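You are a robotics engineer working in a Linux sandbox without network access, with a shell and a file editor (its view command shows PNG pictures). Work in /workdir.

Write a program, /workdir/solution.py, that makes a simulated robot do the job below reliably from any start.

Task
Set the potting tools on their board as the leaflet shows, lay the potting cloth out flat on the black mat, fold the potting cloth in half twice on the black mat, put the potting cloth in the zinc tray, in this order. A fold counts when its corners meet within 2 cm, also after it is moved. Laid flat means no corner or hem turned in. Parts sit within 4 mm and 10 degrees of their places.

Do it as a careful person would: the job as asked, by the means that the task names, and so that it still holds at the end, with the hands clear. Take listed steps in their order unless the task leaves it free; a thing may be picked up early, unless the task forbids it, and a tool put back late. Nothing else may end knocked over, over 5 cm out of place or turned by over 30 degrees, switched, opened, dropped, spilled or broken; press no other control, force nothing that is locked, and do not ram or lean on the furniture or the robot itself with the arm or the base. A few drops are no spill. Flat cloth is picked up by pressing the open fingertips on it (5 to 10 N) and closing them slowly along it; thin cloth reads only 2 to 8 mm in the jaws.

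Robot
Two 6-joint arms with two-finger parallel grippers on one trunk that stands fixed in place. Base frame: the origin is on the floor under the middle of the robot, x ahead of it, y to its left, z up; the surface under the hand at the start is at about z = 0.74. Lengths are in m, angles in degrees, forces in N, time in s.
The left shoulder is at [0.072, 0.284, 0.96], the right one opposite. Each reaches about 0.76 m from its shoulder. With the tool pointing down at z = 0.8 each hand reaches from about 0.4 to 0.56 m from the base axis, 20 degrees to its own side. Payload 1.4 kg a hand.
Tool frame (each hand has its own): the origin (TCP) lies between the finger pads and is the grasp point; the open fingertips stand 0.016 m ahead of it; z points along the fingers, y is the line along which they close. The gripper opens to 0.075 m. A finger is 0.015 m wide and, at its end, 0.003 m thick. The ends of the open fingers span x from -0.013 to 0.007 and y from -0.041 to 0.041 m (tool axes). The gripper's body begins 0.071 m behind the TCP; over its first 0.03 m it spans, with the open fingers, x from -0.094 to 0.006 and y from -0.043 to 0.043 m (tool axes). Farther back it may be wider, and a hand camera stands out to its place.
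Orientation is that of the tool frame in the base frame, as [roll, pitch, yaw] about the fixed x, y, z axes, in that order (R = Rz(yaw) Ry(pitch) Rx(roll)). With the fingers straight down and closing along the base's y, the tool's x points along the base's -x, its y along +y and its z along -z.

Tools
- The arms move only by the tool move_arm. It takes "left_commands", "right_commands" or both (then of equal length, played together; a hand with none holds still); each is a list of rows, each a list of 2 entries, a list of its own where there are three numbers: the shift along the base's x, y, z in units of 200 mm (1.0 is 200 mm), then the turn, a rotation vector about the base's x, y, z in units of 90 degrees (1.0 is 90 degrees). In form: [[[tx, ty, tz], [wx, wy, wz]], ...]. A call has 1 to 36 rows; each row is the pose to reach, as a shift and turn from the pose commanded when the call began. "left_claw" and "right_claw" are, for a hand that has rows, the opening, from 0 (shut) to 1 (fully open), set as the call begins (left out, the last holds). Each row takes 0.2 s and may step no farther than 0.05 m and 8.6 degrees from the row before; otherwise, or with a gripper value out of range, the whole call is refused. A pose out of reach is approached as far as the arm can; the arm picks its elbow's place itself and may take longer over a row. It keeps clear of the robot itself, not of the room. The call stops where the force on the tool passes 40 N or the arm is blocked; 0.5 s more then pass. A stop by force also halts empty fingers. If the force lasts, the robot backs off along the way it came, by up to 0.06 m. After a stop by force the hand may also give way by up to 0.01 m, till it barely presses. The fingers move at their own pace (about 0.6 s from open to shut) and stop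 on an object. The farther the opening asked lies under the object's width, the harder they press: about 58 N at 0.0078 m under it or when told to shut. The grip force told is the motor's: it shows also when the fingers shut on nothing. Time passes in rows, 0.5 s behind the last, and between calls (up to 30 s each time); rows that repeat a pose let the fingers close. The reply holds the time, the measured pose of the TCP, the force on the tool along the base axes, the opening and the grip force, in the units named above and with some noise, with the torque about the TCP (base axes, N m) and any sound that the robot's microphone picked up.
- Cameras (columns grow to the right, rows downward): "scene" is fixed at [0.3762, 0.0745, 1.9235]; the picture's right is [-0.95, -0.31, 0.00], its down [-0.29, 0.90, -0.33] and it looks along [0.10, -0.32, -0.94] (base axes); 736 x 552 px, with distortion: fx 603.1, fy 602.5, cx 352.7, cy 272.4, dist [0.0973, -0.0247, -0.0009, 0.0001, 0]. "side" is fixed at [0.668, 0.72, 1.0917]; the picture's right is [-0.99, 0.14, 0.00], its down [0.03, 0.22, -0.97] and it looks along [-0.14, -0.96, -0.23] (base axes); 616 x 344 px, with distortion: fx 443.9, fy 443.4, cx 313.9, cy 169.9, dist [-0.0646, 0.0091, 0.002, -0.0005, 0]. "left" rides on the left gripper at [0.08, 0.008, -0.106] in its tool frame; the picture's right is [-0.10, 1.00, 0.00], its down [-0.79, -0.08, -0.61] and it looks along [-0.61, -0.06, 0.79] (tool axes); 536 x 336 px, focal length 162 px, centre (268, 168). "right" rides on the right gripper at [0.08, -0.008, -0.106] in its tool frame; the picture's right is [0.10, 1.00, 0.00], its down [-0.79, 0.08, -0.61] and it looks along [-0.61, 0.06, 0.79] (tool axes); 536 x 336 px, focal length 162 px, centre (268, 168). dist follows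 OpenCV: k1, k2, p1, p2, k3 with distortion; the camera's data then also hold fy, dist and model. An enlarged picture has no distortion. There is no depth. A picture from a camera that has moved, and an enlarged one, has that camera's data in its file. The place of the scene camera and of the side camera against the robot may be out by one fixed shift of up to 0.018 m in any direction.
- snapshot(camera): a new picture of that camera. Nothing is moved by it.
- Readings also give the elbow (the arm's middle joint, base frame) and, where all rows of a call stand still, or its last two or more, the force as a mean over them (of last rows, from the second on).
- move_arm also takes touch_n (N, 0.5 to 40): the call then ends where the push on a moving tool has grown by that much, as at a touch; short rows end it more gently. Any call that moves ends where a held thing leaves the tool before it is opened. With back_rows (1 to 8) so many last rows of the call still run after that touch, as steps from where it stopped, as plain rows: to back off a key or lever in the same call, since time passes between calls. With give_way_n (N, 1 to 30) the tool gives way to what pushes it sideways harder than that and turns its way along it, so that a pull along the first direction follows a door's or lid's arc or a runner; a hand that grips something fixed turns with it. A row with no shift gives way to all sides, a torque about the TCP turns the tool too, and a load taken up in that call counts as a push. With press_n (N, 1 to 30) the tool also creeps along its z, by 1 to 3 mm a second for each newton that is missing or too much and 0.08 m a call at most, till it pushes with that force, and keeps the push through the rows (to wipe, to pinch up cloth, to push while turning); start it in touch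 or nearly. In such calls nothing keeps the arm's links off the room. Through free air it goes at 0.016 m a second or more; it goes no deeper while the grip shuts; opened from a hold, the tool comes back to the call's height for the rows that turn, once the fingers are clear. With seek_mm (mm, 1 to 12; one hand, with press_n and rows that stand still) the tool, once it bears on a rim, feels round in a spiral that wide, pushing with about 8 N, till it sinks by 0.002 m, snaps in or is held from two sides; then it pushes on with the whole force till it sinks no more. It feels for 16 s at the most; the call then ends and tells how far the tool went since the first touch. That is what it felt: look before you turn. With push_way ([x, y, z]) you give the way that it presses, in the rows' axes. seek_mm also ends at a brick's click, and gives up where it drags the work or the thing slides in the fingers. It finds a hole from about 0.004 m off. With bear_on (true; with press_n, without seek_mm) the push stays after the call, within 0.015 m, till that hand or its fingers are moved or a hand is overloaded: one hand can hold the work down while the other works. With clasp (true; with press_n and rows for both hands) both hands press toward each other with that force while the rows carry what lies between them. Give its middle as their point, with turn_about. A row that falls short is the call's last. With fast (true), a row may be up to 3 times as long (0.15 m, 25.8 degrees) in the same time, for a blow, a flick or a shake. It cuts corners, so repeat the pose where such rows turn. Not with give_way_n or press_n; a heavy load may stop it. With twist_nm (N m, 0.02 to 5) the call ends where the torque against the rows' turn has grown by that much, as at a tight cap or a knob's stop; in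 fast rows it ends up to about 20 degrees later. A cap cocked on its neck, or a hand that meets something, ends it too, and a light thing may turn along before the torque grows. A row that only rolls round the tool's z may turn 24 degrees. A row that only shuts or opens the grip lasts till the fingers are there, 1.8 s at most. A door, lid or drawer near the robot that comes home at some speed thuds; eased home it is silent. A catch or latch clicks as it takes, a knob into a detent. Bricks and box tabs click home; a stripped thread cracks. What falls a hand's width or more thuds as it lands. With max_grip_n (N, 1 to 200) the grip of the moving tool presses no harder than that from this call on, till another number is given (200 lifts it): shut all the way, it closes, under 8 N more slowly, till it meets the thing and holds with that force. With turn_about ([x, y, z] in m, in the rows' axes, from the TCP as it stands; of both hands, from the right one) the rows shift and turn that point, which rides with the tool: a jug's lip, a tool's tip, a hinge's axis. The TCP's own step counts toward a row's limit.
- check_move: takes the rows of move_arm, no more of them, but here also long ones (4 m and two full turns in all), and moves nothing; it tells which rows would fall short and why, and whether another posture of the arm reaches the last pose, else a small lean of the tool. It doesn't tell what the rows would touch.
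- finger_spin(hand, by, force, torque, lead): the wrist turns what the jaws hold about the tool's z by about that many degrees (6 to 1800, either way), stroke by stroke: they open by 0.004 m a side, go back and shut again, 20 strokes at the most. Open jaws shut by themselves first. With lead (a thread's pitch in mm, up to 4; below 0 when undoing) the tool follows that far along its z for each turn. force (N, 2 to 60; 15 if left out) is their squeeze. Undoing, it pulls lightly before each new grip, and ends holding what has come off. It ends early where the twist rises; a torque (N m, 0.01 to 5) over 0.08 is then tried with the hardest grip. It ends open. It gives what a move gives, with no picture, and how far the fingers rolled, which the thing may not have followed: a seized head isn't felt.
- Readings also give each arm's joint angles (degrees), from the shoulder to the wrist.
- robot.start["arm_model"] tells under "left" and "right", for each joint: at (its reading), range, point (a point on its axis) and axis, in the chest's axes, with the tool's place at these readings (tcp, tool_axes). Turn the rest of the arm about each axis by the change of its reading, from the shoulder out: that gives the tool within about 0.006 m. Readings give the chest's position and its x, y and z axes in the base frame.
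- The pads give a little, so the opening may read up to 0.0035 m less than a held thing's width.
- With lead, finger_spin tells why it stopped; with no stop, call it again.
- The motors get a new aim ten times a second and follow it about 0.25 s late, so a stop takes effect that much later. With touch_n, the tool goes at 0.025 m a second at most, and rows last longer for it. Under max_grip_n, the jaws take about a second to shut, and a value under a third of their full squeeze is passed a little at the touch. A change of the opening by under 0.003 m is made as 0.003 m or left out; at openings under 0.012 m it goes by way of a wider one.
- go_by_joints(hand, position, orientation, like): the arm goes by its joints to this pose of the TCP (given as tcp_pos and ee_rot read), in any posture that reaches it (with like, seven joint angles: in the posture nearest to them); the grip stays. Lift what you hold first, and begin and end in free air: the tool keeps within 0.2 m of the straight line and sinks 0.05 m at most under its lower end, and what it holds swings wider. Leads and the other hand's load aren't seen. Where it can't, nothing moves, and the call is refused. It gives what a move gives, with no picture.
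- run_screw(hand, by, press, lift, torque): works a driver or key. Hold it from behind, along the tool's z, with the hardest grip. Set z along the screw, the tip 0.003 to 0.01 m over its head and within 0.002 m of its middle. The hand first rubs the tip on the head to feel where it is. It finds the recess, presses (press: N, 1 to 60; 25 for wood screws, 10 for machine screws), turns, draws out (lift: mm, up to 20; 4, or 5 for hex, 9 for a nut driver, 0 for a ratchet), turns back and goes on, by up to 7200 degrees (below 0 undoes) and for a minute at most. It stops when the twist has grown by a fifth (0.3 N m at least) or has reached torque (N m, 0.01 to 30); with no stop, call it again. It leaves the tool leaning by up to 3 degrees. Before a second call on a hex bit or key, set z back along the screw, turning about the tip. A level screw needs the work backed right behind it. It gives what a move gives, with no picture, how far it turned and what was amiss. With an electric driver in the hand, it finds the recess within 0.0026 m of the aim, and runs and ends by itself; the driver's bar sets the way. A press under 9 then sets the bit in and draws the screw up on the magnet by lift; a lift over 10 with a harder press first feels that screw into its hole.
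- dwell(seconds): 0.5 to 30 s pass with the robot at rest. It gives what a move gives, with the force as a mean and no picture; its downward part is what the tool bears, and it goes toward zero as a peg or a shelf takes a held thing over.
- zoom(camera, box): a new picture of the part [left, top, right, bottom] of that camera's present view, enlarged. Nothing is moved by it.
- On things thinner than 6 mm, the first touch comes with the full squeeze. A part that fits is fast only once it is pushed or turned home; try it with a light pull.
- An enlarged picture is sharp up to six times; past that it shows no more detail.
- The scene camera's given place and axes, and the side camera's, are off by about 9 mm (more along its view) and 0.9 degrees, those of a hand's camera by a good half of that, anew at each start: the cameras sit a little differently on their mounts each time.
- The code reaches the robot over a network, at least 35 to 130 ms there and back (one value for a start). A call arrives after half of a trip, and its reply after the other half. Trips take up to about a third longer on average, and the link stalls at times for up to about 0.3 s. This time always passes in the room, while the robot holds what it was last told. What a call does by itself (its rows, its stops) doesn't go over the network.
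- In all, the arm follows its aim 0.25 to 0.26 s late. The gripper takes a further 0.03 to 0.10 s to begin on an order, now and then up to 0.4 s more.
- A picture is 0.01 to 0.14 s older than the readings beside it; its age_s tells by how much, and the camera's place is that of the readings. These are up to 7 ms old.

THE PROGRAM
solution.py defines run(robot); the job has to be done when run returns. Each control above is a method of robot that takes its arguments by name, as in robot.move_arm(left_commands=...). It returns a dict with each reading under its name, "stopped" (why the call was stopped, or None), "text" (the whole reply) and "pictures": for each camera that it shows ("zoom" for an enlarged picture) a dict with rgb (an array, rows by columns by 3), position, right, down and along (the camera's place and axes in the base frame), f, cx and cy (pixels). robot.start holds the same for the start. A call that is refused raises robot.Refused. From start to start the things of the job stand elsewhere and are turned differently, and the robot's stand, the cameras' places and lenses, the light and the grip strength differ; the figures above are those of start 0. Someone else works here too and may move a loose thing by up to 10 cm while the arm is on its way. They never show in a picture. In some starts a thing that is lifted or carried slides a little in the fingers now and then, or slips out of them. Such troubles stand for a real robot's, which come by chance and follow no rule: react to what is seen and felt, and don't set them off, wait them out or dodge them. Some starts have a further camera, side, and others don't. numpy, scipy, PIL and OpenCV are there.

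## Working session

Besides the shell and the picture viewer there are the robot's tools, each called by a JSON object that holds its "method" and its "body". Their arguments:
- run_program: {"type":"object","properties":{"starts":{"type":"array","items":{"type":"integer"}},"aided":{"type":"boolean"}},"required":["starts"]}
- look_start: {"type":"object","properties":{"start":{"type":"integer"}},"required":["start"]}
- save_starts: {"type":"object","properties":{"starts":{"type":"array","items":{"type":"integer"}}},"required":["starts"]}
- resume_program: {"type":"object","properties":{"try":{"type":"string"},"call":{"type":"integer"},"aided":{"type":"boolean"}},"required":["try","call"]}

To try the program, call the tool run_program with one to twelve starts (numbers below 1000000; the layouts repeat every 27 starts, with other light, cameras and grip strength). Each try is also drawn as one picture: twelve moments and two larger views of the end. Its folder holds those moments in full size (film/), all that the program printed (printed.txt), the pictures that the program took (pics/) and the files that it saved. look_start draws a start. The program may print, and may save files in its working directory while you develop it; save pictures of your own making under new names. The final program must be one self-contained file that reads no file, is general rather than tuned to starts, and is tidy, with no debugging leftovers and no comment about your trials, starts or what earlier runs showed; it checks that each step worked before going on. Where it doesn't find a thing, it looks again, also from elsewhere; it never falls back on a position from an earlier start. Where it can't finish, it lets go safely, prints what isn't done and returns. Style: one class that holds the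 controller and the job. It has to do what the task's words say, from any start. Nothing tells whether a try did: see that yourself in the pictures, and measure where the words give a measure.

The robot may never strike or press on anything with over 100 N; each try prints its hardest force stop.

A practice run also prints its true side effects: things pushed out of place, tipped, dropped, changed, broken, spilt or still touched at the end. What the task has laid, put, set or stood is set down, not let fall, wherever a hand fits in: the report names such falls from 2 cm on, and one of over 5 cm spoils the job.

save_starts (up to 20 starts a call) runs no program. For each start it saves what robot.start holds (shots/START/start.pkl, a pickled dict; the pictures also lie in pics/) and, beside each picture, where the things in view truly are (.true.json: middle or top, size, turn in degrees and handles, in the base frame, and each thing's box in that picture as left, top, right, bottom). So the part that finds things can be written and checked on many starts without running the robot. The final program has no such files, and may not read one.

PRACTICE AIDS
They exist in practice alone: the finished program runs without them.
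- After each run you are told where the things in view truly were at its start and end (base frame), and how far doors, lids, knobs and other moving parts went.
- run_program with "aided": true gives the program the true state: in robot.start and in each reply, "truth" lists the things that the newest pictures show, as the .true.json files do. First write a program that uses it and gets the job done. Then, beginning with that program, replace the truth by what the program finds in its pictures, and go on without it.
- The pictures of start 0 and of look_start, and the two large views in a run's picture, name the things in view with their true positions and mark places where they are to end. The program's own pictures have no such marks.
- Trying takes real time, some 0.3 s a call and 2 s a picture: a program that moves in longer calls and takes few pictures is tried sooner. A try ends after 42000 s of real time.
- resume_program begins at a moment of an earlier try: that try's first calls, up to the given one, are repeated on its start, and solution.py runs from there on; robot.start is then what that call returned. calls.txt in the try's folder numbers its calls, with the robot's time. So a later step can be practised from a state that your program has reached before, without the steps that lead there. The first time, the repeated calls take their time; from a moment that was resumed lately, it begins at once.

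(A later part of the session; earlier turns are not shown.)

```bash
cd /workdir && cat src/g_arms.py src/h_plan.py
```

```text
class PottingJob:
    """Drives the two arms through the whole job."""

    def __init__(self, robot):
        self.robot = robot
        self.reading = robot.start
        self.errors = {h: np.zeros(len(ERROR_SPREAD)) for h in HANDS}
        self.band = {h: np.tile(FRICTION_BAND, (2, 1)) for h in HANDS}
        self.aim = {h: self.motor_angles(h) for h in HANDS}
        self.sense = {h: np.zeros(6) for h in HANDS}
        self.aim_lost = dict.fromkeys(HANDS, True)
        self.gains = {name: colour_gain(p["rgb"]) for name, p in robot.start["pictures"].items()}
        self.scene, self.scene_pose = camera_of(robot.start["pictures"]["scene"]), None
        self.mat = self.board = self.tray = None
        self.poses, self.rolls, self.handled, self.seated, self.decoys = {}, {}, set(), set(), []
        self.ground, self.heap, self.homes, self.spreads = None, [], {}, iter(range(45))

    # ------------------------------------------------------------ moving

    def motor_angles(self, hand):
        return solve_arm(hand, read_pose(self.reading, hand))[0]

    def where(self, hand):
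        return true_pose(hand, self.errors[hand], self.motor_angles(hand), self.sense[hand])

    def gap(self, hand):
        return self.reading[hand + "_finger_gap"]

    def angles_for(self, hand, T):
        """Motor angles that put the tool at these true poses, backlash aside, and their slack."""
        q, slack = solve_arm(hand, pose(p=-self.errors[hand][16:19]) @ T)
        q = q - joint_errors(self.errors[hand], q, 0.0)
        return q, np.minimum(slack + 0.07 * (slack > 0), np.minimum(q - JOINT_LOW, JOINT_HIGH - q).min(-1))

    def aims_along(self, hand, path):
        """Motor aims that lead each joint along a path through its friction band and backlash."""
        anchor, sense = self.motor_angles(hand), self.sense[hand].copy()
        play = self.errors[hand][6:12]
        lag = self.aim[hand] - anchor
        anchor = anchor + play * sense
        aims, senses = [], []
        for q in path:
            moving = np.abs(q - anchor) > 0.0015
            way = np.sign(q - anchor)
            band = np.where(way > 0, *self.band[hand]) * friction_load(q)
            stuck = np.clip(lag * way, band, 1.6 * band) if len(path) == 1 else band
            lag, sense, anchor = np.where(moving, way * stuck, lag), np.where(moving, way, sense), np.where(moving, q, anchor)
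            aims.append(np.clip(anchor - play * sense + lag, JOINT_LOW, JOINT_HIGH))
            senses.append(sense)
        return aims, senses

    def regain_aim(self, hand):
        """Aims the motors where they stand: a stop or a pressing move leaves their aim unknown."""
        self.aim[hand], self.aim_lost[hand] = self.motor_angles(hand), False
        try:
            self.reading = self.robot.go_by_joints(hand=hand, position=self.reading[hand + "_tcp_pos"], like=self.reading[hand + "_joint angles"],
                                                   orientation=self.reading[hand + "_ee_rot"])
        except self.robot.Refused:
            self.aim_lost[hand] = True

    def next_rows(self, goals, stretch):
        """Takes as many motor aims off the list as make one call; gives the rows and the last aims."""
        last = {h: self.aim[h] for h in goals[0]}
        origins = {h: tool_pose(h, q) for h, q in last.items()}
        rows, before = {h: [] for h in last}, {h: np.zeros((2, 3)) for h in last}
        for _ in range(36):
            for parts in itertools.count(1):
                aims = {h: q + (goals[0][h] - q) / parts for h, q in last.items()}
                row = {h: pose_change(origins[h], tool_pose(h, q)) for h, q in aims.items()}
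                if all((np.linalg.norm(row[h] - before[h], axis=1) <= stretch * ROW_LIMITS).all() for h in last):
                    break
            last, before = aims, row
            for h in last:
                rows[h].append((row[h] / ROW_UNITS[:, None]).tolist())
            if parts == 1:
                goals.pop(0)
            if not goals or max(norm(r[1]) for r in row.values()) > 2.4:
                break
        return rows, last

    def play(self, paths, claws=None, still=1, free=False, **options):
        """Runs joint paths of one or both hands together; returns why it was stopped, or None."""
        for h in paths:
            if self.aim_lost[h] and "press_n" not in options:
                self.regain_aim(h)
        plans = {h: self.aims_along(h, p) for h, p in paths.items()}
        goals = [{h: plans[h][0][min(i, len(p) - 1)] for h, p in paths.items()} for i in range(max(map(len, paths.values())) + still)]
        start, stopped, short = {h: self.motor_angles(h) for h in paths}, None, False
        while goals and not stopped:
            rows, aims = self.next_rows(goals, 3 if options.get("fast") else 1)
            call = {h + "_commands": r for h, r in rows.items()}
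            call.update({h + "_claw": float(np.clip(gap / FULL_GAP, 0, 1)) for h, gap in (claws or {}).items()})
            self.reading, claws = self.robot.move_arm(**call, **options), None
            self.aim.update(aims)
            short = short or "short by" in self.reading["text"]
            behind = max(np.abs(self.motor_angles(h) - aims[h]).max() for h in paths) > 0.09 or shortfall(self.reading) > 0.03
            stopped = self.reading["stopped"] or ("blocked" if short and behind else None)
        for h in paths:
            q, sense = self.motor_angles(h), plans[h][1][-1]
            self.aim_lost[h] = bool(stopped or short or "press_n" in options or self.aim_lost[h])
            moved = np.abs(q - start[h]) > 0.003
            self.sense[h] = np.where(moved, np.sign(q - start[h]) if stopped else sense, self.sense[h])
            if free and still and not self.aim_lost[h]:
                self.learn_friction(h, [start[h], *paths[h]], sense)
        return stopped

    def learn_friction(self, hand, path, sense):
        """Follows how far each joint trails its aim, up and down, after it has moved slowly through free air."""
        q = self.motor_angles(hand)
        slow = ((q - path[0]) * sense > 0.006) & (np.abs(path[-1] - path[-2]) < 0.06)
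        seen = np.clip((self.aim[hand] - q) * sense / friction_load(q), 0.2 * FRICTION_BAND, 2.2 * FRICTION_BAND)
        self.band[hand] += 0.25 * np.array([slow & (sense > 0), slow & (sense < 0)]) * (seen - self.band[hand])

    def line(self, hand, goal, step=0.04, start=None):
        """Joint path of a straight move, one entry for each 0.2 s."""
        start = self.where(hand) if start is None else start
        count = math.ceil(max(norm(goal[:3, 3] - start[:3, 3]) / step, norm(turn_of(inverse(start) @ goal)) / 0.13, 1e-9))
        return list(self.angles_for(hand, np.array([blend(start, goal, (i + 1) / count) for i in range(count)]))[0])

    def swing(self, hand, goal, start=None):
        """Joint path with all joints turning evenly to these motor angles."""
        start = self.motor_angles(hand) if start is None else start
        poses = [tool_pose(hand, start + (goal - start) * s) for s in np.linspace(0, 1, 9)]
        steps = [inverse(A) @ B for A, B in zip(poses, poses[1:])]
        count = math.ceil(8 * max(max(norm(S[:3, 3]) / 0.045, norm(turn_of(S)) / 0.136) for S in steps) + 1e-9)
        return [start + (goal - start) * (i + 1) / count for i in range(count)]

    def settle(self, hand, goal, within=0.0012, tries=4):
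        """Nudges the tool until it rests at a pose, its height less strictly; gives how far off it stays."""
        for _ in range(tries):
            shift, twist = pose_change(self.where(hand), goal)
            if (norm(shift * [1, 1, 0.4]) < within and norm(twist) < 0.02) or self.play({hand: [self.angles_for(hand, goal)[0]]}):
                break
        return norm(pose_change(self.where(hand), goal)[0])

    # ------------------------------------------------------------ looking

    def picture(self, name, box=None):
        """A developed picture with the camera at its best known pose and the robot blanked out."""
        if box is None:
            cam = camera_of(self.robot.snapshot(camera=name)["pictures"][name])
            if self.gains.get(name) is None:
                self.gains[name] = colour_gain(cam.rgb)
        else:
            cam = camera_of(self.robot.zoom(camera=name, box=[int(round(b)) for b in box])["pictures"]["zoom"])
        if name in HANDS:
            cam.angles, cam.sense = solve_arm(name, cam.T @ inverse(MOUNT[name]))[0], self.sense[name].copy()
            cam.T = true_pose(name, self.errors[name], cam.angles, cam.sense) @ true_mount(name, self.errors[name])
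        elif self.scene_pose is not None:
            cam.T = self.scene_pose
        gain = self.gains[name]
        return cover(develop(cam, np.ones(3) if gain is None else gain), self.robot_mask(cam, name))

    def pixels_of(self, name, points):
        """Where points would show in a camera's whole picture, and that picture's size."""
        if name in HANDS:
            return project(NS(T=self.where(name) @ true_mount(name, self.errors[name]), **HAND_LENS), points), 2 * HAND_LENS["c"] + 1
        return project(moved_camera(self.scene, self.scene_pose), points), np.array(self.scene.rgb.shape[1::-1])

    def zoom_on(self, name, points):
        """An enlarged picture that holds these points."""
        pixels, size = self.pixels_of(name, np.reshape(points, (-1, 3)))
        return self.picture(name, [*np.clip(pixels.min(0), 0, size - 30), *np.clip(pixels.max(0), 30, size)])

    def lookouts(self):
        """Takes each hand in turn to places high over the table and yields it there, for a look from elsewhere."""
        for hand in HANDS:
            for q in self.calibration_poses(hand, 3):
                self.play({hand: self.way_to(hand, q)}, still=3, free=True)
                yield hand
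            self.park()

    def robot_mask(self, cam, name):
        mask = np.zeros(cam.rgb.shape[:2], np.uint8)
        paint_hull(mask, cam, box_corners(*PLATFORM))
        for hand in HANDS:
            T = cam.T @ inverse(true_mount(hand, self.errors[hand])) if hand == name else self.where(hand)
            for block in hand_blocks(self.gap(hand)):
                paint_hull(mask, cam, apply(T, block))
            if hand != name:
                joints = np.vstack([SHOULDER[hand] - 0.08 * UP, arm_joints(hand, self.motor_angles(hand))])
                for a, b in zip(joints, joints[1:]):
                    paint_hull(mask, cam, np.vstack([box_corners(a, 0.035), box_corners(b, 0.035)]))
        return cv2.dilate(mask, np.ones((5, 5), np.uint8))

    def survey(self):
        """Finds mat, board and tray in the scene camera and fits that camera's pose to them; tells whether it could."""
        cam = self.picture("scene")
        mat, board = find_mat(cam)[0], find_board(cam)[0]
        if mat is None or board is None:
            return False

        def views(v):
            c, b = moved_camera(cam, nudged(cam.T, v)), slid(board, v[9:])
            return [(c, slid(mat, v[6:9]), MAT_EDGES, None), (c, b, lambda: board_edges(c, b), None)]

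        fit = fit_outlines(views, [0.015] * 3 + [0.012] * 3 + [0.02, 0.02, 0.05] * 2, (8, 5, 3, 2))
        self.scene_pose, self.mat, self.board = nudged(cam.T, fit.v), slid(mat, fit.v[6:9]), slid(board, fit.v[9:])
        self.tray = find_tray(moved_camera(cam, self.scene_pose))[0]
        log('survey %.2f' % fit.share)  # DEV
        return self.tray is not None and fit.share > 0.3

    def sight_landmarks(self, hand, cam, reaches):
        """Fits the pose of a hand's camera to the mat and the board."""
        T = true_pose(hand, self.errors[hand], cam.angles, cam.sense) @ true_mount(hand, self.errors[hand])

        def views(v):
            c = moved_camera(cam, nudged(T, v))
            return [(c, self.mat, MAT_EDGES, None), (c, self.board, lambda: board_edges(c, self.board), None)]

        fit = fit_outlines(views, np.repeat([0.06, 0.02], 3), reaches)
        return NS(hand=hand, angles=cam.angles, sense=cam.sense, covariance=fit.covariance, from_mat=inverse(self.mat) @ nudged(T, fit.v))

    def calibration_poses(self, hand, count):
        """Well spread postures, high over the table, from which the hand camera sees the mat's edges."""
        rng = np.random.default_rng(0)
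        rim = apply(self.mat, MAT_EDGES[0].points[::6])
        options = []
        for _ in range(1500):
            p = np.r_[self.mat[:2, 3] + rng.uniform(-0.42, 0.42, 2), rng.uniform(0.94, 1.02)]
            out = heading(p - SHOULDER[hand])
            T = pose(hand_axes(out + rng.uniform(-1.6, 1.6), rng.uniform(0, 0.7), out + rng.uniform(-1.2, 1.2)), p)
            q, slack = solve_arm(hand, T)
            if slack < 0.1 or p[0] < 0.27 or SIDE[hand] * p[1] < -0.2 or abs(out) > 1.3 or not self.clear_of_leaflet(p, 0.14):
                continue
            v = apply(inverse(T @ MOUNT[hand]), rim)
            n = v[:, :2] / np.maximum(v[:, 2:], 1e-3)
            seen = (np.abs(n[:, 0]) < 1.6) & (np.abs(n[:, 1]) < 1.0) & ((n[:, 1] < -0.1) | (np.abs(n[:, 0]) > 0.8))
            options.append((seen.mean(), q))
        options = np.array([q for _, q in sorted(options, key=lambda o: -o[0])[:max(3 * count, len(options) // 2)]])
        chosen, scale = [options[0]], np.array([1.5, 1.5, 1.0, 1.0, 1.5, 0.6])
        while len(chosen) < count:
            chosen.append(options[np.min([np.linalg.norm((options - c) * scale, axis=1) for c in chosen], 0).argmax()])
        route = [min(chosen, key=lambda q: q[0])]
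        while len(route) < count:
            route.append(min((q for q in chosen if not any(q is r for r in route)), key=lambda q: np.abs(q - route[-1]).max()))
        return route

    def clear_of_leaflet(self, p, margin):
        return True if self.board is None else (apply(inverse(self.table_frame()), p)[0] < 0.27 - margin + 0.05)

    def table_frame(self):
        """The mat's pose turned so that its x points from the robot toward the back of the table."""
        across = unit(self.board[:2, 3] - self.tray[:2, 3])
        yaw = heading(self.mat[:, 0])
        yaw += round(wrap(heading(across) - math.pi / 2 - yaw) / (math.pi / 2)) * math.pi / 2
        return flat_pose(*self.mat[:3, 3], yaw)

    def fit_arms(self, sightings, tips):
        """Fits both arms' errors and the place of the surveyed table to the hand cameras' poses and fingertip pixels."""
        size = len(ERROR_SPREAD)
        spread = np.r_[ERROR_SPREAD, ERROR_SPREAD, 0.025, 0.025, 0.02]
        noise = np.diag([0.004 ** 2] * 3 + [0.001 ** 2] * 3)
        whiten = [np.linalg.inv(np.linalg.cholesky(s.covariance + noise)) for s in sightings]

        def misses(w):
            errors, mat = dict(zip(HANDS, (w * spread)[:-3].reshape(2, size))), slid(self.mat, (w * spread)[-3:])
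            mounts = {h: true_mount(h, errors[h]) for h in HANDS}
            out = [(project(NS(T=mounts[h], **HAND_LENS), TIP_CORNERS) - tips[h]).ravel() / 0.3 for h in HANDS]
            for s, W in zip(sightings, whiten):
                model = true_pose(s.hand, errors[s.hand], s.angles, s.sense) @ mounts[s.hand]
                out.append(W @ pose_change(mat @ s.from_mat, model)[::-1].ravel())
            return np.concatenate([w] + [miss / (1 + miss @ miss / 40) ** 0.35 for miss in out])

        start = np.r_[self.errors["left"], self.errors["right"], 0, 0, 0] / spread
        result = optimize.least_squares(misses, start, method="lm", xtol=1e-4, ftol=1e-4)
        v = result.x * spread
        move = slid(self.mat, v[-3:]) @ inverse(self.mat)
        self.errors = dict(zip(HANDS, v[:-3].reshape(2, size)))
        self.scene_pose, self.mat, self.board, self.tray = (move @ T for T in (self.scene_pose, self.mat, self.board, self.tray))
        self.tip_miss = result.fun[len(spread):len(spread) + 8] * 0.3  # DEV
        return np.linalg.norm(result.fun[len(spread) + 8:].reshape(-1, 6), axis=1)

    def calibrate(self):
        """Each hand looks at the table from several postures; that gives its arm's errors and the scene camera's."""
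        views = {hand: [] for hand in HANDS}
        for hand in HANDS:
            for q in self.calibration_poses(hand, 9):
                self.play({hand: self.swing(hand, q)}, still=4, free=True)
                views[hand].append(self.picture(hand))
            self.park([hand])
            self.gains[hand] = np.median([g for g in (colour_gain(cam.rgb) for cam in views[hand]) if g is not None] or [np.ones(3)], 0)
            for cam in views[hand]:
                cover(develop(cam, self.gains[hand]), cam.covered)
        tips = {hand: fingertip_pixels(hand, views[hand]) for hand in HANDS}
        for reaches in ((30, 20, 12, 7, 4, 2), (8, 4, 2)):
            sightings = [self.sight_landmarks(hand, cam, reaches) for hand in HANDS for cam in views[hand]]
            misses = self.fit_arms(sightings, tips)
        log('calib %.1f' % misses.max())  # DEV

    # ------------------------------------------------------------ keeping clear

    def solids(self, skip=()):
        found = {"platform": [solid(pose(p=PLATFORM[0]), PLATFORM[1])]}
        found["table"] = [solid(pose(p=[0, 0, TABLE_Z - 0.1]), (3, 3, 0.1))]
        found.update(self.furniture(), **self.item_solids(), heap=self.heap)
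        return [s for name, parts in found.items() if name not in skip for s in parts]

    def furniture(self):
        F = self.table_frame()
        rim = [solid(self.tray @ pose(p=[*(TRAY_HALF * side), 0]), (*np.where(side, 0.002, TRAY_HALF), TRAY_RIM))
               for side in ((1, 0), (-1, 0), (0, 1), (0, -1))]
        return {"board": [solid(shifted(self.board, -UP * 0.02), (*BOARD_HALF, 0.02))], "tray": rim,
                "leaflet": [solid(F @ pose(turn([0, 0.55, 0]), [0.38, 0.335, 0.1]), (0.06, 0.25, 0.17))],
                "wall": [solid(F @ pose(p=[0.97, 0, 0]), (0.5, 3, 3))]}

    def item_solids(self):
        return {item.name: [solid(self.poses[item.name] @ s.T, s.half, s.radius) for s in item.solids] for item in KIT if item.name in self.poses}

    def clearance(self, hand, T, q, gap, skip=(), load=None):
        """Least distance of an arm, at true tool poses T with angles q, from the things round it and the other arm."""
        balls = hand_balls(gap) if load is None else np.vstack([hand_balls(gap), load])
        centres, solids = placed(T, balls[:, :3]), self.solids(skip)
        links, link_radii = arm_balls(hand, q)
        least = np.minimum(least_distance(solids, centres, balls[:, 3]), least_distance(solids, links, link_radii))
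        if OTHER[hand] not in skip:
            other = OTHER[hand]
            theirs = hand_balls(self.gap(other))[::3]
            others, other_radii = arm_balls(other, self.motor_angles(other))
            others = np.vstack([others, apply(self.where(other), theirs[:, :3]), SHOULDER[other], SHOULDER[other] - 0.06 * UP])
            other_radii = np.r_[other_radii, theirs[:, 3] + 0.01, 0.06, 0.06]
            mine, radii = np.concatenate([centres[:, ::3], links], 1), np.r_[balls[::3, 3] + 0.01, link_radii]
            for centre, radius in zip(others, other_radii):
                least = np.minimum(least, (np.linalg.norm(mine - centre, axis=2) - radii).min(1) - radius)
        foot = solid(pose(p=SHOULDER[hand] - 0.05 * UP), (0, 0, 0.1), 0.055)
        return np.minimum(least, least_distance([foot], centres, balls[:, 3]))

    def pose_quality(self, hand, T, gap, skip=(), load=None):
        """Joint slack and clearance for true tool poses; poses out of reach get no clearance."""
        q, slack = self.angles_for(hand, T)
        room, ok = np.full(len(T), -1.0), slack > 0.02
        if ok.any():
            room[ok] = self.clearance(hand, T[ok], q[ok], gap, skip, load)
        return slack, room

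    def way_to(self, hand, goal, gap=0.0, load=None, skip=()):
        """Joint path to these motor angles, by way of a raised posture where the direct way is not clear."""
        start, width = self.motor_angles(hand), max(gap, self.gap(hand))

        def room(route):
            q = np.concatenate([np.linspace(a, b, int(np.abs(b - a).max() / 0.04) + 2) for a, b in zip(route, route[1:])])
            T = np.array([true_pose(hand, self.errors[hand], x, 0.0) for x in q])
            clear = self.clearance(hand, T, q, width, skip, load)
            from_start, to_goal = (np.linalg.norm(T[:, :3, 3] - T[i, :3, 3], axis=1) for i in (0, -1))
            wanted = np.minimum(0.03, np.minimum(clear[0] - 0.004 + 0.1 * from_start, clear[-1] - 0.004 + 0.1 * to_goal))
            return (clear - wanted).min()

        def raised(q, by):
            return np.clip(q - by * np.array([0, 1.0, 0.2, -0.8, 0, 0]), JOINT_LOW + 0.05, JOINT_HIGH - 0.05)

        def folded(q):
            return np.r_[q[0], PARKED[1:4] - [0.25, 0, 0.25], PARKED[4], q[5]]

        routes = [[start, goal]] + [[start, raised((start + goal) / 2, by), goal] for by in (0.2, 0.45)]
        routes += [[start, raised(start, by), raised(goal, by), goal] for by in (0.2, 0.45)]
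        routes += [[start, raised(start, 0.25), folded(start), folded(goal), raised(goal, 0.25), goal]]
        route = next((r for r in routes if room(r) >= 0), None) or max(routes, key=room)
        return [q for a, b in zip(route, route[1:]) for q in self.swing(hand, b, a)]

    def travel(self, hand, T, gap=None, load=None, skip=(), **options):
        """Takes an arm clear of everything to a tool pose, setting its opening on the way."""
        path = self.way_to(hand, self.angles_for(hand, T)[0], gap or 0.0, load, skip)
        return self.play({hand: path}, None if gap is None else {hand: gap}, free=True, **options)

    def park(self, hands=HANDS):
        """Folds arms out to their sides, clear of the table and of the scene camera's view."""
        for group in [hands] + 2 * [[h] for h in hands]:
            paths = {h: self.swing(h, PARKED) if self.tray is None else self.way_to(h, PARKED) for h in group if not self.parked(h)}
            if paths:
                self.play(paths, free=True)

    def parked(self, hand):
        return np.abs(self.motor_angles(hand) - PARKED).max() < 0.1

    def arms_apart(self, poses, gap=0.01):
        """Least distance between the two arms at these tool poses (n x 4 x 4 for each)."""
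        balls, sets = hand_balls(gap)[::2], []
        for h in HANDS:
            links, radii = arm_balls(h, self.angles_for(h, poses[h])[0])
            sets.append(np.concatenate([placed(poses[h], balls[:, :3]), links], 1))
        radii, (a, b) = np.r_[balls[:, 3] + 0.004, radii], sets
        squares = (a ** 2).sum(2)[:, :, None] + (b ** 2).sum(2)[:, None] - 2 * a @ b.transpose(0, 2, 1)
        return (np.sqrt(np.maximum(squares, 0)) - radii[:, None] - radii).min((1, 2))

    def tip(self, hand):
        return apply(self.where(hand), FINGERTIP)

    def plan_carry(self, hand, points, start, wishes, hinge=None, others=None):
        """Tool poses, near the wished axes, that lead the fingertips from a start pose through points; and their cost.

        A hinge is the tool axis that lies along a held crease; others are the other hand's poses at the same times."""
        last, body = self.angles_for(hand, start)[0][None], hand_balls(0.01)
        body, turns = body[body[:, 2] < -0.005], NEAR_TURNS if hinge is None else hinge_turns(hinge)
        totals, layers = np.zeros(1), []
        for i, (p, wish) in enumerate(zip(points, wishes)):
            if hinge is None:
                T = tip_poses(np.concatenate([wish @ turns, turn([0, 0, heading(p - SHOULDER[hand])]) @ STANCES]), p)
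                cost = 0.7 * (2 - T[:, :3, 1] @ wish[:, 1] - T[:, :3, 2] @ wish[:, 2])
            else:
                T = tip_poses(wish @ turns, p)
                cost = 6 * (1 - T[:, :3, :3] @ hinge @ (wish @ hinge)) + (6 if i == len(points) - 1 else 2.5 if i > len(points) - 7 else 0.5) * (1 - T[:, :3, 2] @ wish[:, 2])
            q, slack = self.angles_for(hand, T)
            cost += 3 * np.maximum(0.2 - slack, 0)
            best = np.argsort(cost + 100 * (slack < 0.04))[:min(250, (slack >= 0.04).sum())]
            if not len(best):
                return None, math.inf
            T, q = T[best], q[best]
            room = self.clearance(hand, T, q, 0.01, skip=("table", OTHER[hand]))
            room = np.minimum(room, (placed(T, body[:, :3])[..., 2] - body[:, 3]).min(1) - MAT_Z + 0.018)
            cost = cost[best] + 60 * np.maximum(0.028 - room, 0) + 50 * (room < 0.008)
            if others is not None:
                cost += crowding(self.arms_apart({hand: T, OTHER[hand]: others[i][None]})) / 2
            steps = totals + 3 * (((q[:, None] - last) * [1, 1, 1, 1, 1, 0.6]) ** 2).sum(2)
            layers.append((T, steps.argmin(1)))
            totals, last = steps.min(1) + cost, q
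        k, poses = totals.argmin(), []
        for T, back in layers[::-1]:
            poses.insert(0, T[k])
            k = back[k]
        return poses, float(totals.min())

    def follow(self, plans, step=0.03, **options):
        """Leads one or both hands through their poses in step with each other."""
        last, paths = {h: self.where(h) for h in plans}, {h: [] for h in plans}
        for goals in zip(*plans.values()):
            goals = dict(zip(plans, goals))
            count = max(len(self.line(h, goals[h], step, last[h])) for h in plans)
            for h in plans:
                between = [blend(last[h], goals[h], (i + 1) / count) for i in range(count)]
                tips = np.linspace(apply(last[h], FINGERTIP), apply(goals[h], FINGERTIP), count + 1)[1:]
                paths[h] += list(self.angles_for(h, tip_poses(np.array(between)[:, :3, :3], tips))[0])
            last = goals
        return self.play(paths, **{"free": True, **options})

    def plan_routes(self, starts, routes, axes=None, creased=False):
        """Plans the fingertips' polylines from start poses; axes are the wished tool axes at their corners."""
        plans, costs, tasks = {}, {}, {}
        points, at = waypoints([[apply(starts[h], FINGERTIP), *routes[h]] for h in routes], 0.06)
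        for h, p in zip(routes, points):
            marks = [pose(R) for R in [starts[h][:3, :3], *(axes[h] if axes else [starts[h][:3, :3]] * len(routes[h]))]]
            wishes = [blend(marks[math.ceil(s) - 1], marks[math.ceil(s)], s - math.ceil(s) + 1)[:3, :3] for s in at]
            tasks[h] = (h, p, starts[h], wishes, unit(np.cross(starts[h][:3, 1], UP)) @ starts[h][:3, :3] if creased else None)
            plans[h], costs[h] = self.plan_carry(*tasks[h])
            if costs[h] >= 50:
                return plans, costs[h]
        if len(plans) == 2 and crowding(self.arms_apart({h: np.array(plans[h]) for h in HANDS})).any():
            for h in (*HANDS, HANDS[0]):
                plans[h], costs[h] = self.plan_carry(*tasks[h], plans[OTHER[h]])
        return plans, sum(costs.values())

    def carry(self, routes, axes=None, step=0.03, **options):
        """Leads the fingertips of one or both hands along polylines; returns False if there is no clear way."""
        plans, cost = self.plan_routes({h: self.where(h) for h in routes}, routes, axes)
        if cost < 50:
            self.follow(plans, step, **options)
        return cost < 50

    def passable(self, plans):
        """Whether the robot itself finds the hands' way through these poses clear of its body and of its other arm."""
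        rows = {}
        for h, poses in plans.items():
            origin = tool_pose(h, self.aim[h])
            goals = [tool_pose(h, q) for q in self.angles_for(h, np.array(poses))[0]]
            rows[h + "_commands"] = [(pose_change(origin, T) / ROW_UNITS[:, None]).tolist() for T in goals[:36]]
        try:
            return shortfall(self.robot.check_move(**rows)) < 0.004
        except self.robot.Refused:
            return True
```

```bash
cd /workdir && cat src/c_body.py src/d_space.py && sed -n 1,40p src/e_cloth_vision.py
```

```text
# ---------------------------------------------------------------- the robot's own shape and errors

PLATFORM = (np.array([0.04, 0.0, 0.83]), np.array([0.12, 0.43, 0.032]))
PARKED = np.radians([-100, -5, 105, 70, 90, 0])
ROW_UNITS, ROW_LIMITS = np.array([0.2, math.pi / 2]), np.array([0.0495, 0.148])
FULL_GAP, TIP = 0.075, 0.016
FINGERTIP = np.array([0.0, 0.0, TIP])
# Sections of a finger: height along the tool's z, x of its back edge, and thickness.
FINGER = ((0.016, -0.005, 0.003), (0.008, -0.012, 0.005), (0.0, -0.018, 0.008), (-0.009, -0.028, 0.011),
          (-0.019, -0.042, 0.015), (-0.03, -0.066, 0.018), (-0.047, -0.096, 0.024))


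def nominal_mount(hand):
    s = SIDE[hand]
    along, right = unit([-0.6085, -0.0595 * s, 0.7913]), unit([-0.0973 * s, 0.9953, 0.0])
    return pose(np.array([right, np.cross(along, right), along]).T, [0.0792, 0.008 * s - 0.0007, -0.106])


MOUNT = {h: nominal_mount(h) for h in HANDS}
HAND_LENS = {"f": np.array([162.0, 162.0]), "c": np.array([267.5, 167.5]), "dist": np.zeros(5)}
# Spreads of an arm's errors: joint zeros, backlash, sag of joints 2 to 5, its foot, and its camera's turn and shift.
ERROR_SPREAD = np.concatenate([np.radians([2.0] * 6), np.radians([0.1, 0.1, 0.1, 0.25, 0.25, 0.4]),
                               np.radians([2.0, 2.0, 5.0, 4.0]), [0.012, 0.012, 0.008], np.radians([0.6] * 3), [0.004] * 3])
FRICTION_BAND = np.radians([0.38, 1.35, 0.85, 0.65, 0.64, 0.58])


def joint_errors(errors, q, sense):
    """True less read joint angles; sense is the way each joint last moved."""
    pitch = q[..., 1] + q[..., 2] + q[..., 3]
    hand = 0.14 * np.sin(pitch)
    fore = hand + FOREARM * np.sin(q[..., 1] + q[..., 2] - FOREARM_SET)
    zero = np.zeros_like(hand)
    levers = np.stack([zero, fore + UPPER_ARM * np.sin(q[..., 1]) - 0.35, fore - 0.25, hand, 0.07 * np.cos(q[..., 4]), zero], -1)
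    return errors[:6] + errors[6:12] * sense + np.r_[0, errors[12:16], 0] * levers


def true_pose(hand, errors, q, sense):
    return shifted(tool_pose(hand, q + joint_errors(errors, q, sense)), errors[16:19])


def true_mount(hand, errors):
    return nudged(MOUNT[hand], errors[19:25])


# The corners of the open fingertips that a hand's camera sees farthest out.
TIP_CORNERS = np.array([[0.0062, s * (FULL_GAP / 2 + 0.0015), TIP - 0.0006] for s in (-1, 1)])


def fingertip_pixels(hand, pictures):
    """Where the open fingertips show in a hand's camera: they alone stay dark in all of its pictures."""
    brightest, found = np.max([p.rgb for p in pictures], 0).mean(2).astype(np.float32), []
    for x, y in project(NS(T=MOUNT[hand], **HAND_LENS), TIP_CORNERS).astype(int) - 20:
        patch = cv2.resize(brightest[y:y + 48, x:x + 40], None, fx=5, fy=5, interpolation=cv2.INTER_CUBIC)
        dark = np.percentile(patch[-60:], 15)
        labels = ndimage.label(ndimage.binary_opening(patch < dark + 22, iterations=3))[0]
        core = labels == 1 + np.bincount(labels[-5], minlength=2)[1:].argmax()
        light = np.maximum(ndimage.grey_dilation(ndimage.grey_opening(patch, 15), 17), dark + 44)
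        rows, columns = np.nonzero(ndimage.binary_dilation(core, iterations=5) & (patch < (dark + light) / 2))
        top = (columns[rows < rows.min() + 5].mean(), rows.min()) if len(rows) else (0, 0)
        found.append(np.add(top, 0.5) / 5 - 0.5 + [x, y])
    return np.array(found)


def friction_load(q):
    """The shoulder's friction grows with the arm's reach; factors on FRICTION_BAND."""
    reach = UPPER_ARM * math.sin(q[1]) + 0.5 * FOREARM * math.sin(q[1] + q[2] - FOREARM_SET)
    return np.array([1, 0.3 + 2.5 * abs(reach), 1, 1, 1, 1])


def box_corners(middle, half):
    return np.asarray(middle) + np.array(list(itertools.product((-1, 1), repeat=3))) * half


def paint_hull(mask, cam, points):
    """Paints the convex hull of the points that lie in front of the camera."""
    points = points[(points - cam.T[:3, 3]) @ cam.T[:3, 2] > 0.008]
    if len(points) > 2:
        pixels = np.clip(project(cam, points), -4000, 4000)
        cv2.fillConvexPoly(mask, cv2.convexHull(np.round(pixels).astype(np.int32)), 1)


def hand_blocks(gap):
    """Convex pieces that hold a gripper with this opening, as corner points in its tool frame."""
    fingers = [np.array([[x, s * (gap / 2 + y), z] for z, xs, thick in ((TIP, (-0.013, 0.007), 0.003), (-0.075, (-0.1, 0.007), 0.03))
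                         for x in xs for y in (0, thick)]) for s in (1, -1)]
    return fingers + [box_corners([-0.044, 0, -0.087], [0.052, 0.06, 0.018]), box_corners([-0.044, 0, -0.14], [0.04, 0.04, 0.04])]


def cover(cam, mask):
    """Blanks every colour where the mask is set."""
    cam.covered = mask > 0
    cam.tones[cam.covered] = (5.0, 5.0, 0.0)
    cam.maps = {}
    return cam


STIFFNESS = np.array([80.0, 80.0, 80.0, 20.0, 10.0, 10.0])


def give(hand, q):
    """How far the motors' aims, and the commanded fingertips, must lead for each newton that those push straight down."""
    tips = np.array([apply(tool_pose(hand, q + d), FINGERTIP) for d in np.vstack([np.zeros(6), 1e-4 * np.eye(6)])])
    J = (tips[1:] - tips[0]) / 1e-4
    lead = -J @ UP / STIFFNESS
    return lead, J.T @ lead


# ---------------------------------------------------------------- free space

STRAY, SHOVE_RUN, RIM_GAP = 0.041, 0.012, 0.034


def solid(T, half, radius=0.0):
    """A box with this pose and half size, grown sideways by a radius; with no width it is a cylinder."""
    return NS(T=T, half=np.asarray(half, float), radius=radius)


def distance_to(s, points):
    d = np.abs((points - s.T[:3, 3]) @ s.T[:3, :3]) - s.half
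    x, y, z = d[..., 0], d[..., 1], d[..., 2]
    side = np.hypot(np.maximum(x, 0), np.maximum(y, 0)) + np.minimum(np.maximum(x, y), 0) - s.radius
    return np.hypot(np.maximum(side, 0), np.maximum(z, 0)) + np.minimum(np.maximum(side, z), 0)


def hand_balls(gap):
    """Balls (x, y, z, radius) that fill out a gripper with this opening, its wrist and its camera, in the tool frame."""
    balls = []
    for s, (z, back, thick) in itertools.product((1, -1), FINGER):
        r = thick / 2
        xs = np.linspace(back + r, 0.007 - r, math.ceil((0.007 - back) / max(0.012, thick)) + 1)
        balls += [(x, s * (gap / 2 + r), z - r * (z > 0.01), r) for x in xs]
    balls += [(x, y, -0.073, 0.014) for x in np.linspace(-0.083, -0.005, 4) for y in np.linspace(-0.033, 0.033, 4)]
    balls += [(-0.044, 0, z, 0.033) for z in (-0.1, -0.13)] + [(-0.088, 0, -0.1, 0.02), (*WRIST_IN_TOOL, 0.052)]
    return np.array(balls + [(x, 0, -0.12, 0.013) for x in (0.0, 0.025, 0.05, 0.07)] + [(0.093, 0, -0.117, 0.024)])


def arm_balls(hand, q):
    """Centres (... x n x 3) and radii of balls along the upper arm, the forearm and the wrist link."""
    joints = arm_joints(hand, q)
    centres = [joints[..., i, :] * (1 - s) + joints[..., i + 1, :] * s
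               for i, s in ((0, 0.4), (0, 0.7), (1, 0), (1, 0.2), (1, 0.4), (1, 0.6), (1, 0.8), (2, 0), (2, 0.5))]
    return np.stack(centres, -2), np.array([0.04, 0.04, 0.055, 0.055, 0.05, 0.045, 0.045, 0.045, 0.045])


def placed(T, points):
    """The points under each of the poses (m x n x 3)."""
    return points @ np.swapaxes(T[..., :3, :3], -1, -2) + T[..., None, :3, 3]


def least_distance(solids, centres, radii):
    """For each of m sets of balls, the least distance to any of the solids, up to 5 cm."""
    least = np.full(len(centres), 0.05)
    middle = centres.mean(1)
    size = np.linalg.norm(centres - middle[:, None], axis=2).max(1) + radii.max()
    for s in solids:
        near = distance_to(s, middle) - size < least
        if near.any():
            least[near] = np.minimum(least[near], (distance_to(s, centres[near]) - radii).min(1))
    return least


# Tool axes for an arm that points along x: every roll, with leans outward and to either side.
STANCES = np.array([turn([side, 0, 0]) @ hand_axes(yaw, lean, 0.0) for yaw in np.radians(np.arange(-112, 113, 14))
                    for lean in np.radians(np.arange(-24, 101, 8)) for side in np.radians([-22, 0, 22])])
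NEAR_TURNS = np.array([turn([side, 0, 0]) @ turn([0, lean, 0]) for lean in np.radians(np.arange(-48, 49, 6))
                       for side in np.radians([-12, 0, 12])])


def hinge_turns(hinge):
    """Turns of a tool that holds a crease: wide ones about the crease, and small ones about the other two axes."""
    y = np.array([0.0, 1.0, 0.0])
    return np.array([turn(tilt * hinge) @ turn(twist * y) @ turn(skew * np.cross(hinge, y)) for tilt in np.radians(np.arange(-60, 61, 7.5))
                     for twist in np.radians(np.arange(-24, 25, 8)) for skew in np.radians([-10, 0, 10])])


def crowding(apart):
    """The cost of bringing the two arms this near to each other."""
    return 30 * np.maximum(0.045 - apart, 0) + 100 * (apart < 0.012)


def tip_poses(R, points):
    """Tool poses with these axes that put the fingertips at the points."""
    T = np.tile(np.eye(4), (len(R), 1, 1))
    T[:, :3, :3], T[:, :3, 3] = R, points - R @ FINGERTIP
    return T


def waypoints(corners, spacing):
    """The polylines of one or two hands (hands x corners x 3) cut up in step, and each cut's place among the corners."""
    corners = np.asarray(corners, float)
    parts, places = [], []
    for i in range(corners.shape[1] - 1):
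        count = math.ceil(np.linalg.norm(corners[:, i + 1] - corners[:, i], axis=1).max() / spacing + 1e-6)
        s = (np.arange(count) + 1) / count
        parts.append(corners[:, i, None] * (1 - s[:, None]) + corners[:, i + 1, None] * s[:, None])
        places.append(i + s)
    return np.concatenate(parts, 1), np.concatenate(places)


# ---------------------------------------------------------------- seeing the cloth

CLOTH_SIDE = 0.376
STRIPE_PERIOD, STRIPE_WIDTH = 0.0463, 0.003
STRIPE_INSETS = np.arange(-0.006, 0.0101, 0.002)
PLAN_STEP, SPOT_STEP = 0.001, 0.006
PINCH_GAP, FOLD_GAP, STROKE_GAP, HEM_INSET = 0.045, 0.05, 0.02, 0.014
OPEN_INSET, RIDGE_INSET, RIDGE_GAP = 0.022, 0.082, 0.036
FLAT_FLAW, HEAP_SHARE = 0.007, 0.22
# What a pinch is worth at so much from a corner. It leaves a lasting crease, which curls a corner that is too near.
CORNER_WORTH = ((0.03, 0.044, 0.052, 0.072, 0.085, 0.11), (-2.0, 0.0, 0.9, 1.0, 0.3, 0.0))
HALF_SIDE, RIDGE, EASY_REACH = CLOTH_SIDE / 2, 0.024, 0.52
TOW_HEIGHT, PINCH_FORCE, WIDE_GAP, LEAFLET_FOOT = 0.035, 7, 0.06, (0.252, 0.11)
# How the fingertips land outspread cloth: how far from their last place and how high they are, how far each hand pulls outward, and
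# how far the fingers are tilted ahead. Only when the cloth is taut does the hem in front of the hands come to lie forward.
LANDING = ((-0.09, 0.12, 0.02, 0.45), (-0.01, 0.07, 0.02, 0.45), (0.014, 0.05, 0.02, 0.45), (0.012, 0.03, 0.02, 0.45),
           (0.0, 0.005, 0.02, 0.45), (0.0, 0.005, 0.0, 0.45))
# How the fingertips lay down cloth that hangs from a crease: how far from their last place and how high they are, how far the fingers
# are tilted toward the trailing cloth, and how the crease slants. Four layers fan out as they hang; a long, slanted drag gathers them.
FIRST_FOLD = ((0.24, 0.202, 0, 0), (0.22, 0.182, 0, 0), (0.14, 0.152, 0, 0), (0.105, 0.131, 0, 0), (0.065, 0.096, 0, 0),
              (0.02, 0.037, 0.8, 0), (0.0, 0.0095, 0.8, 0))
SECOND_FOLD = ((0.325, 0.208, 0.95, 0.24), (0.32, 0.188, 0.95, 0.24), (0.12, 0.141, 0.95, 0.24), (0.07, 0.094, 0.95, 0.17),
               (0.02, 0.035, 0.73, 0), (0.0, 0.01, 0.73, 0))


def across(v):
    """The level vector a quarter turn to the left."""
    v = np.asarray(v, float)
    return np.stack([-v[..., 1], v[..., 0]], -1)


def map_value(ground, layer, points):
    i = np.clip(np.round((np.asarray(points)[..., :2] - ground.origin) / 0.01).astype(int), 0, len(layer) - 1)
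    return layer[i[..., 0], i[..., 1]]


def plan_points(middle, half):
    ticks = np.arange(-half, half, PLAN_STEP)
```

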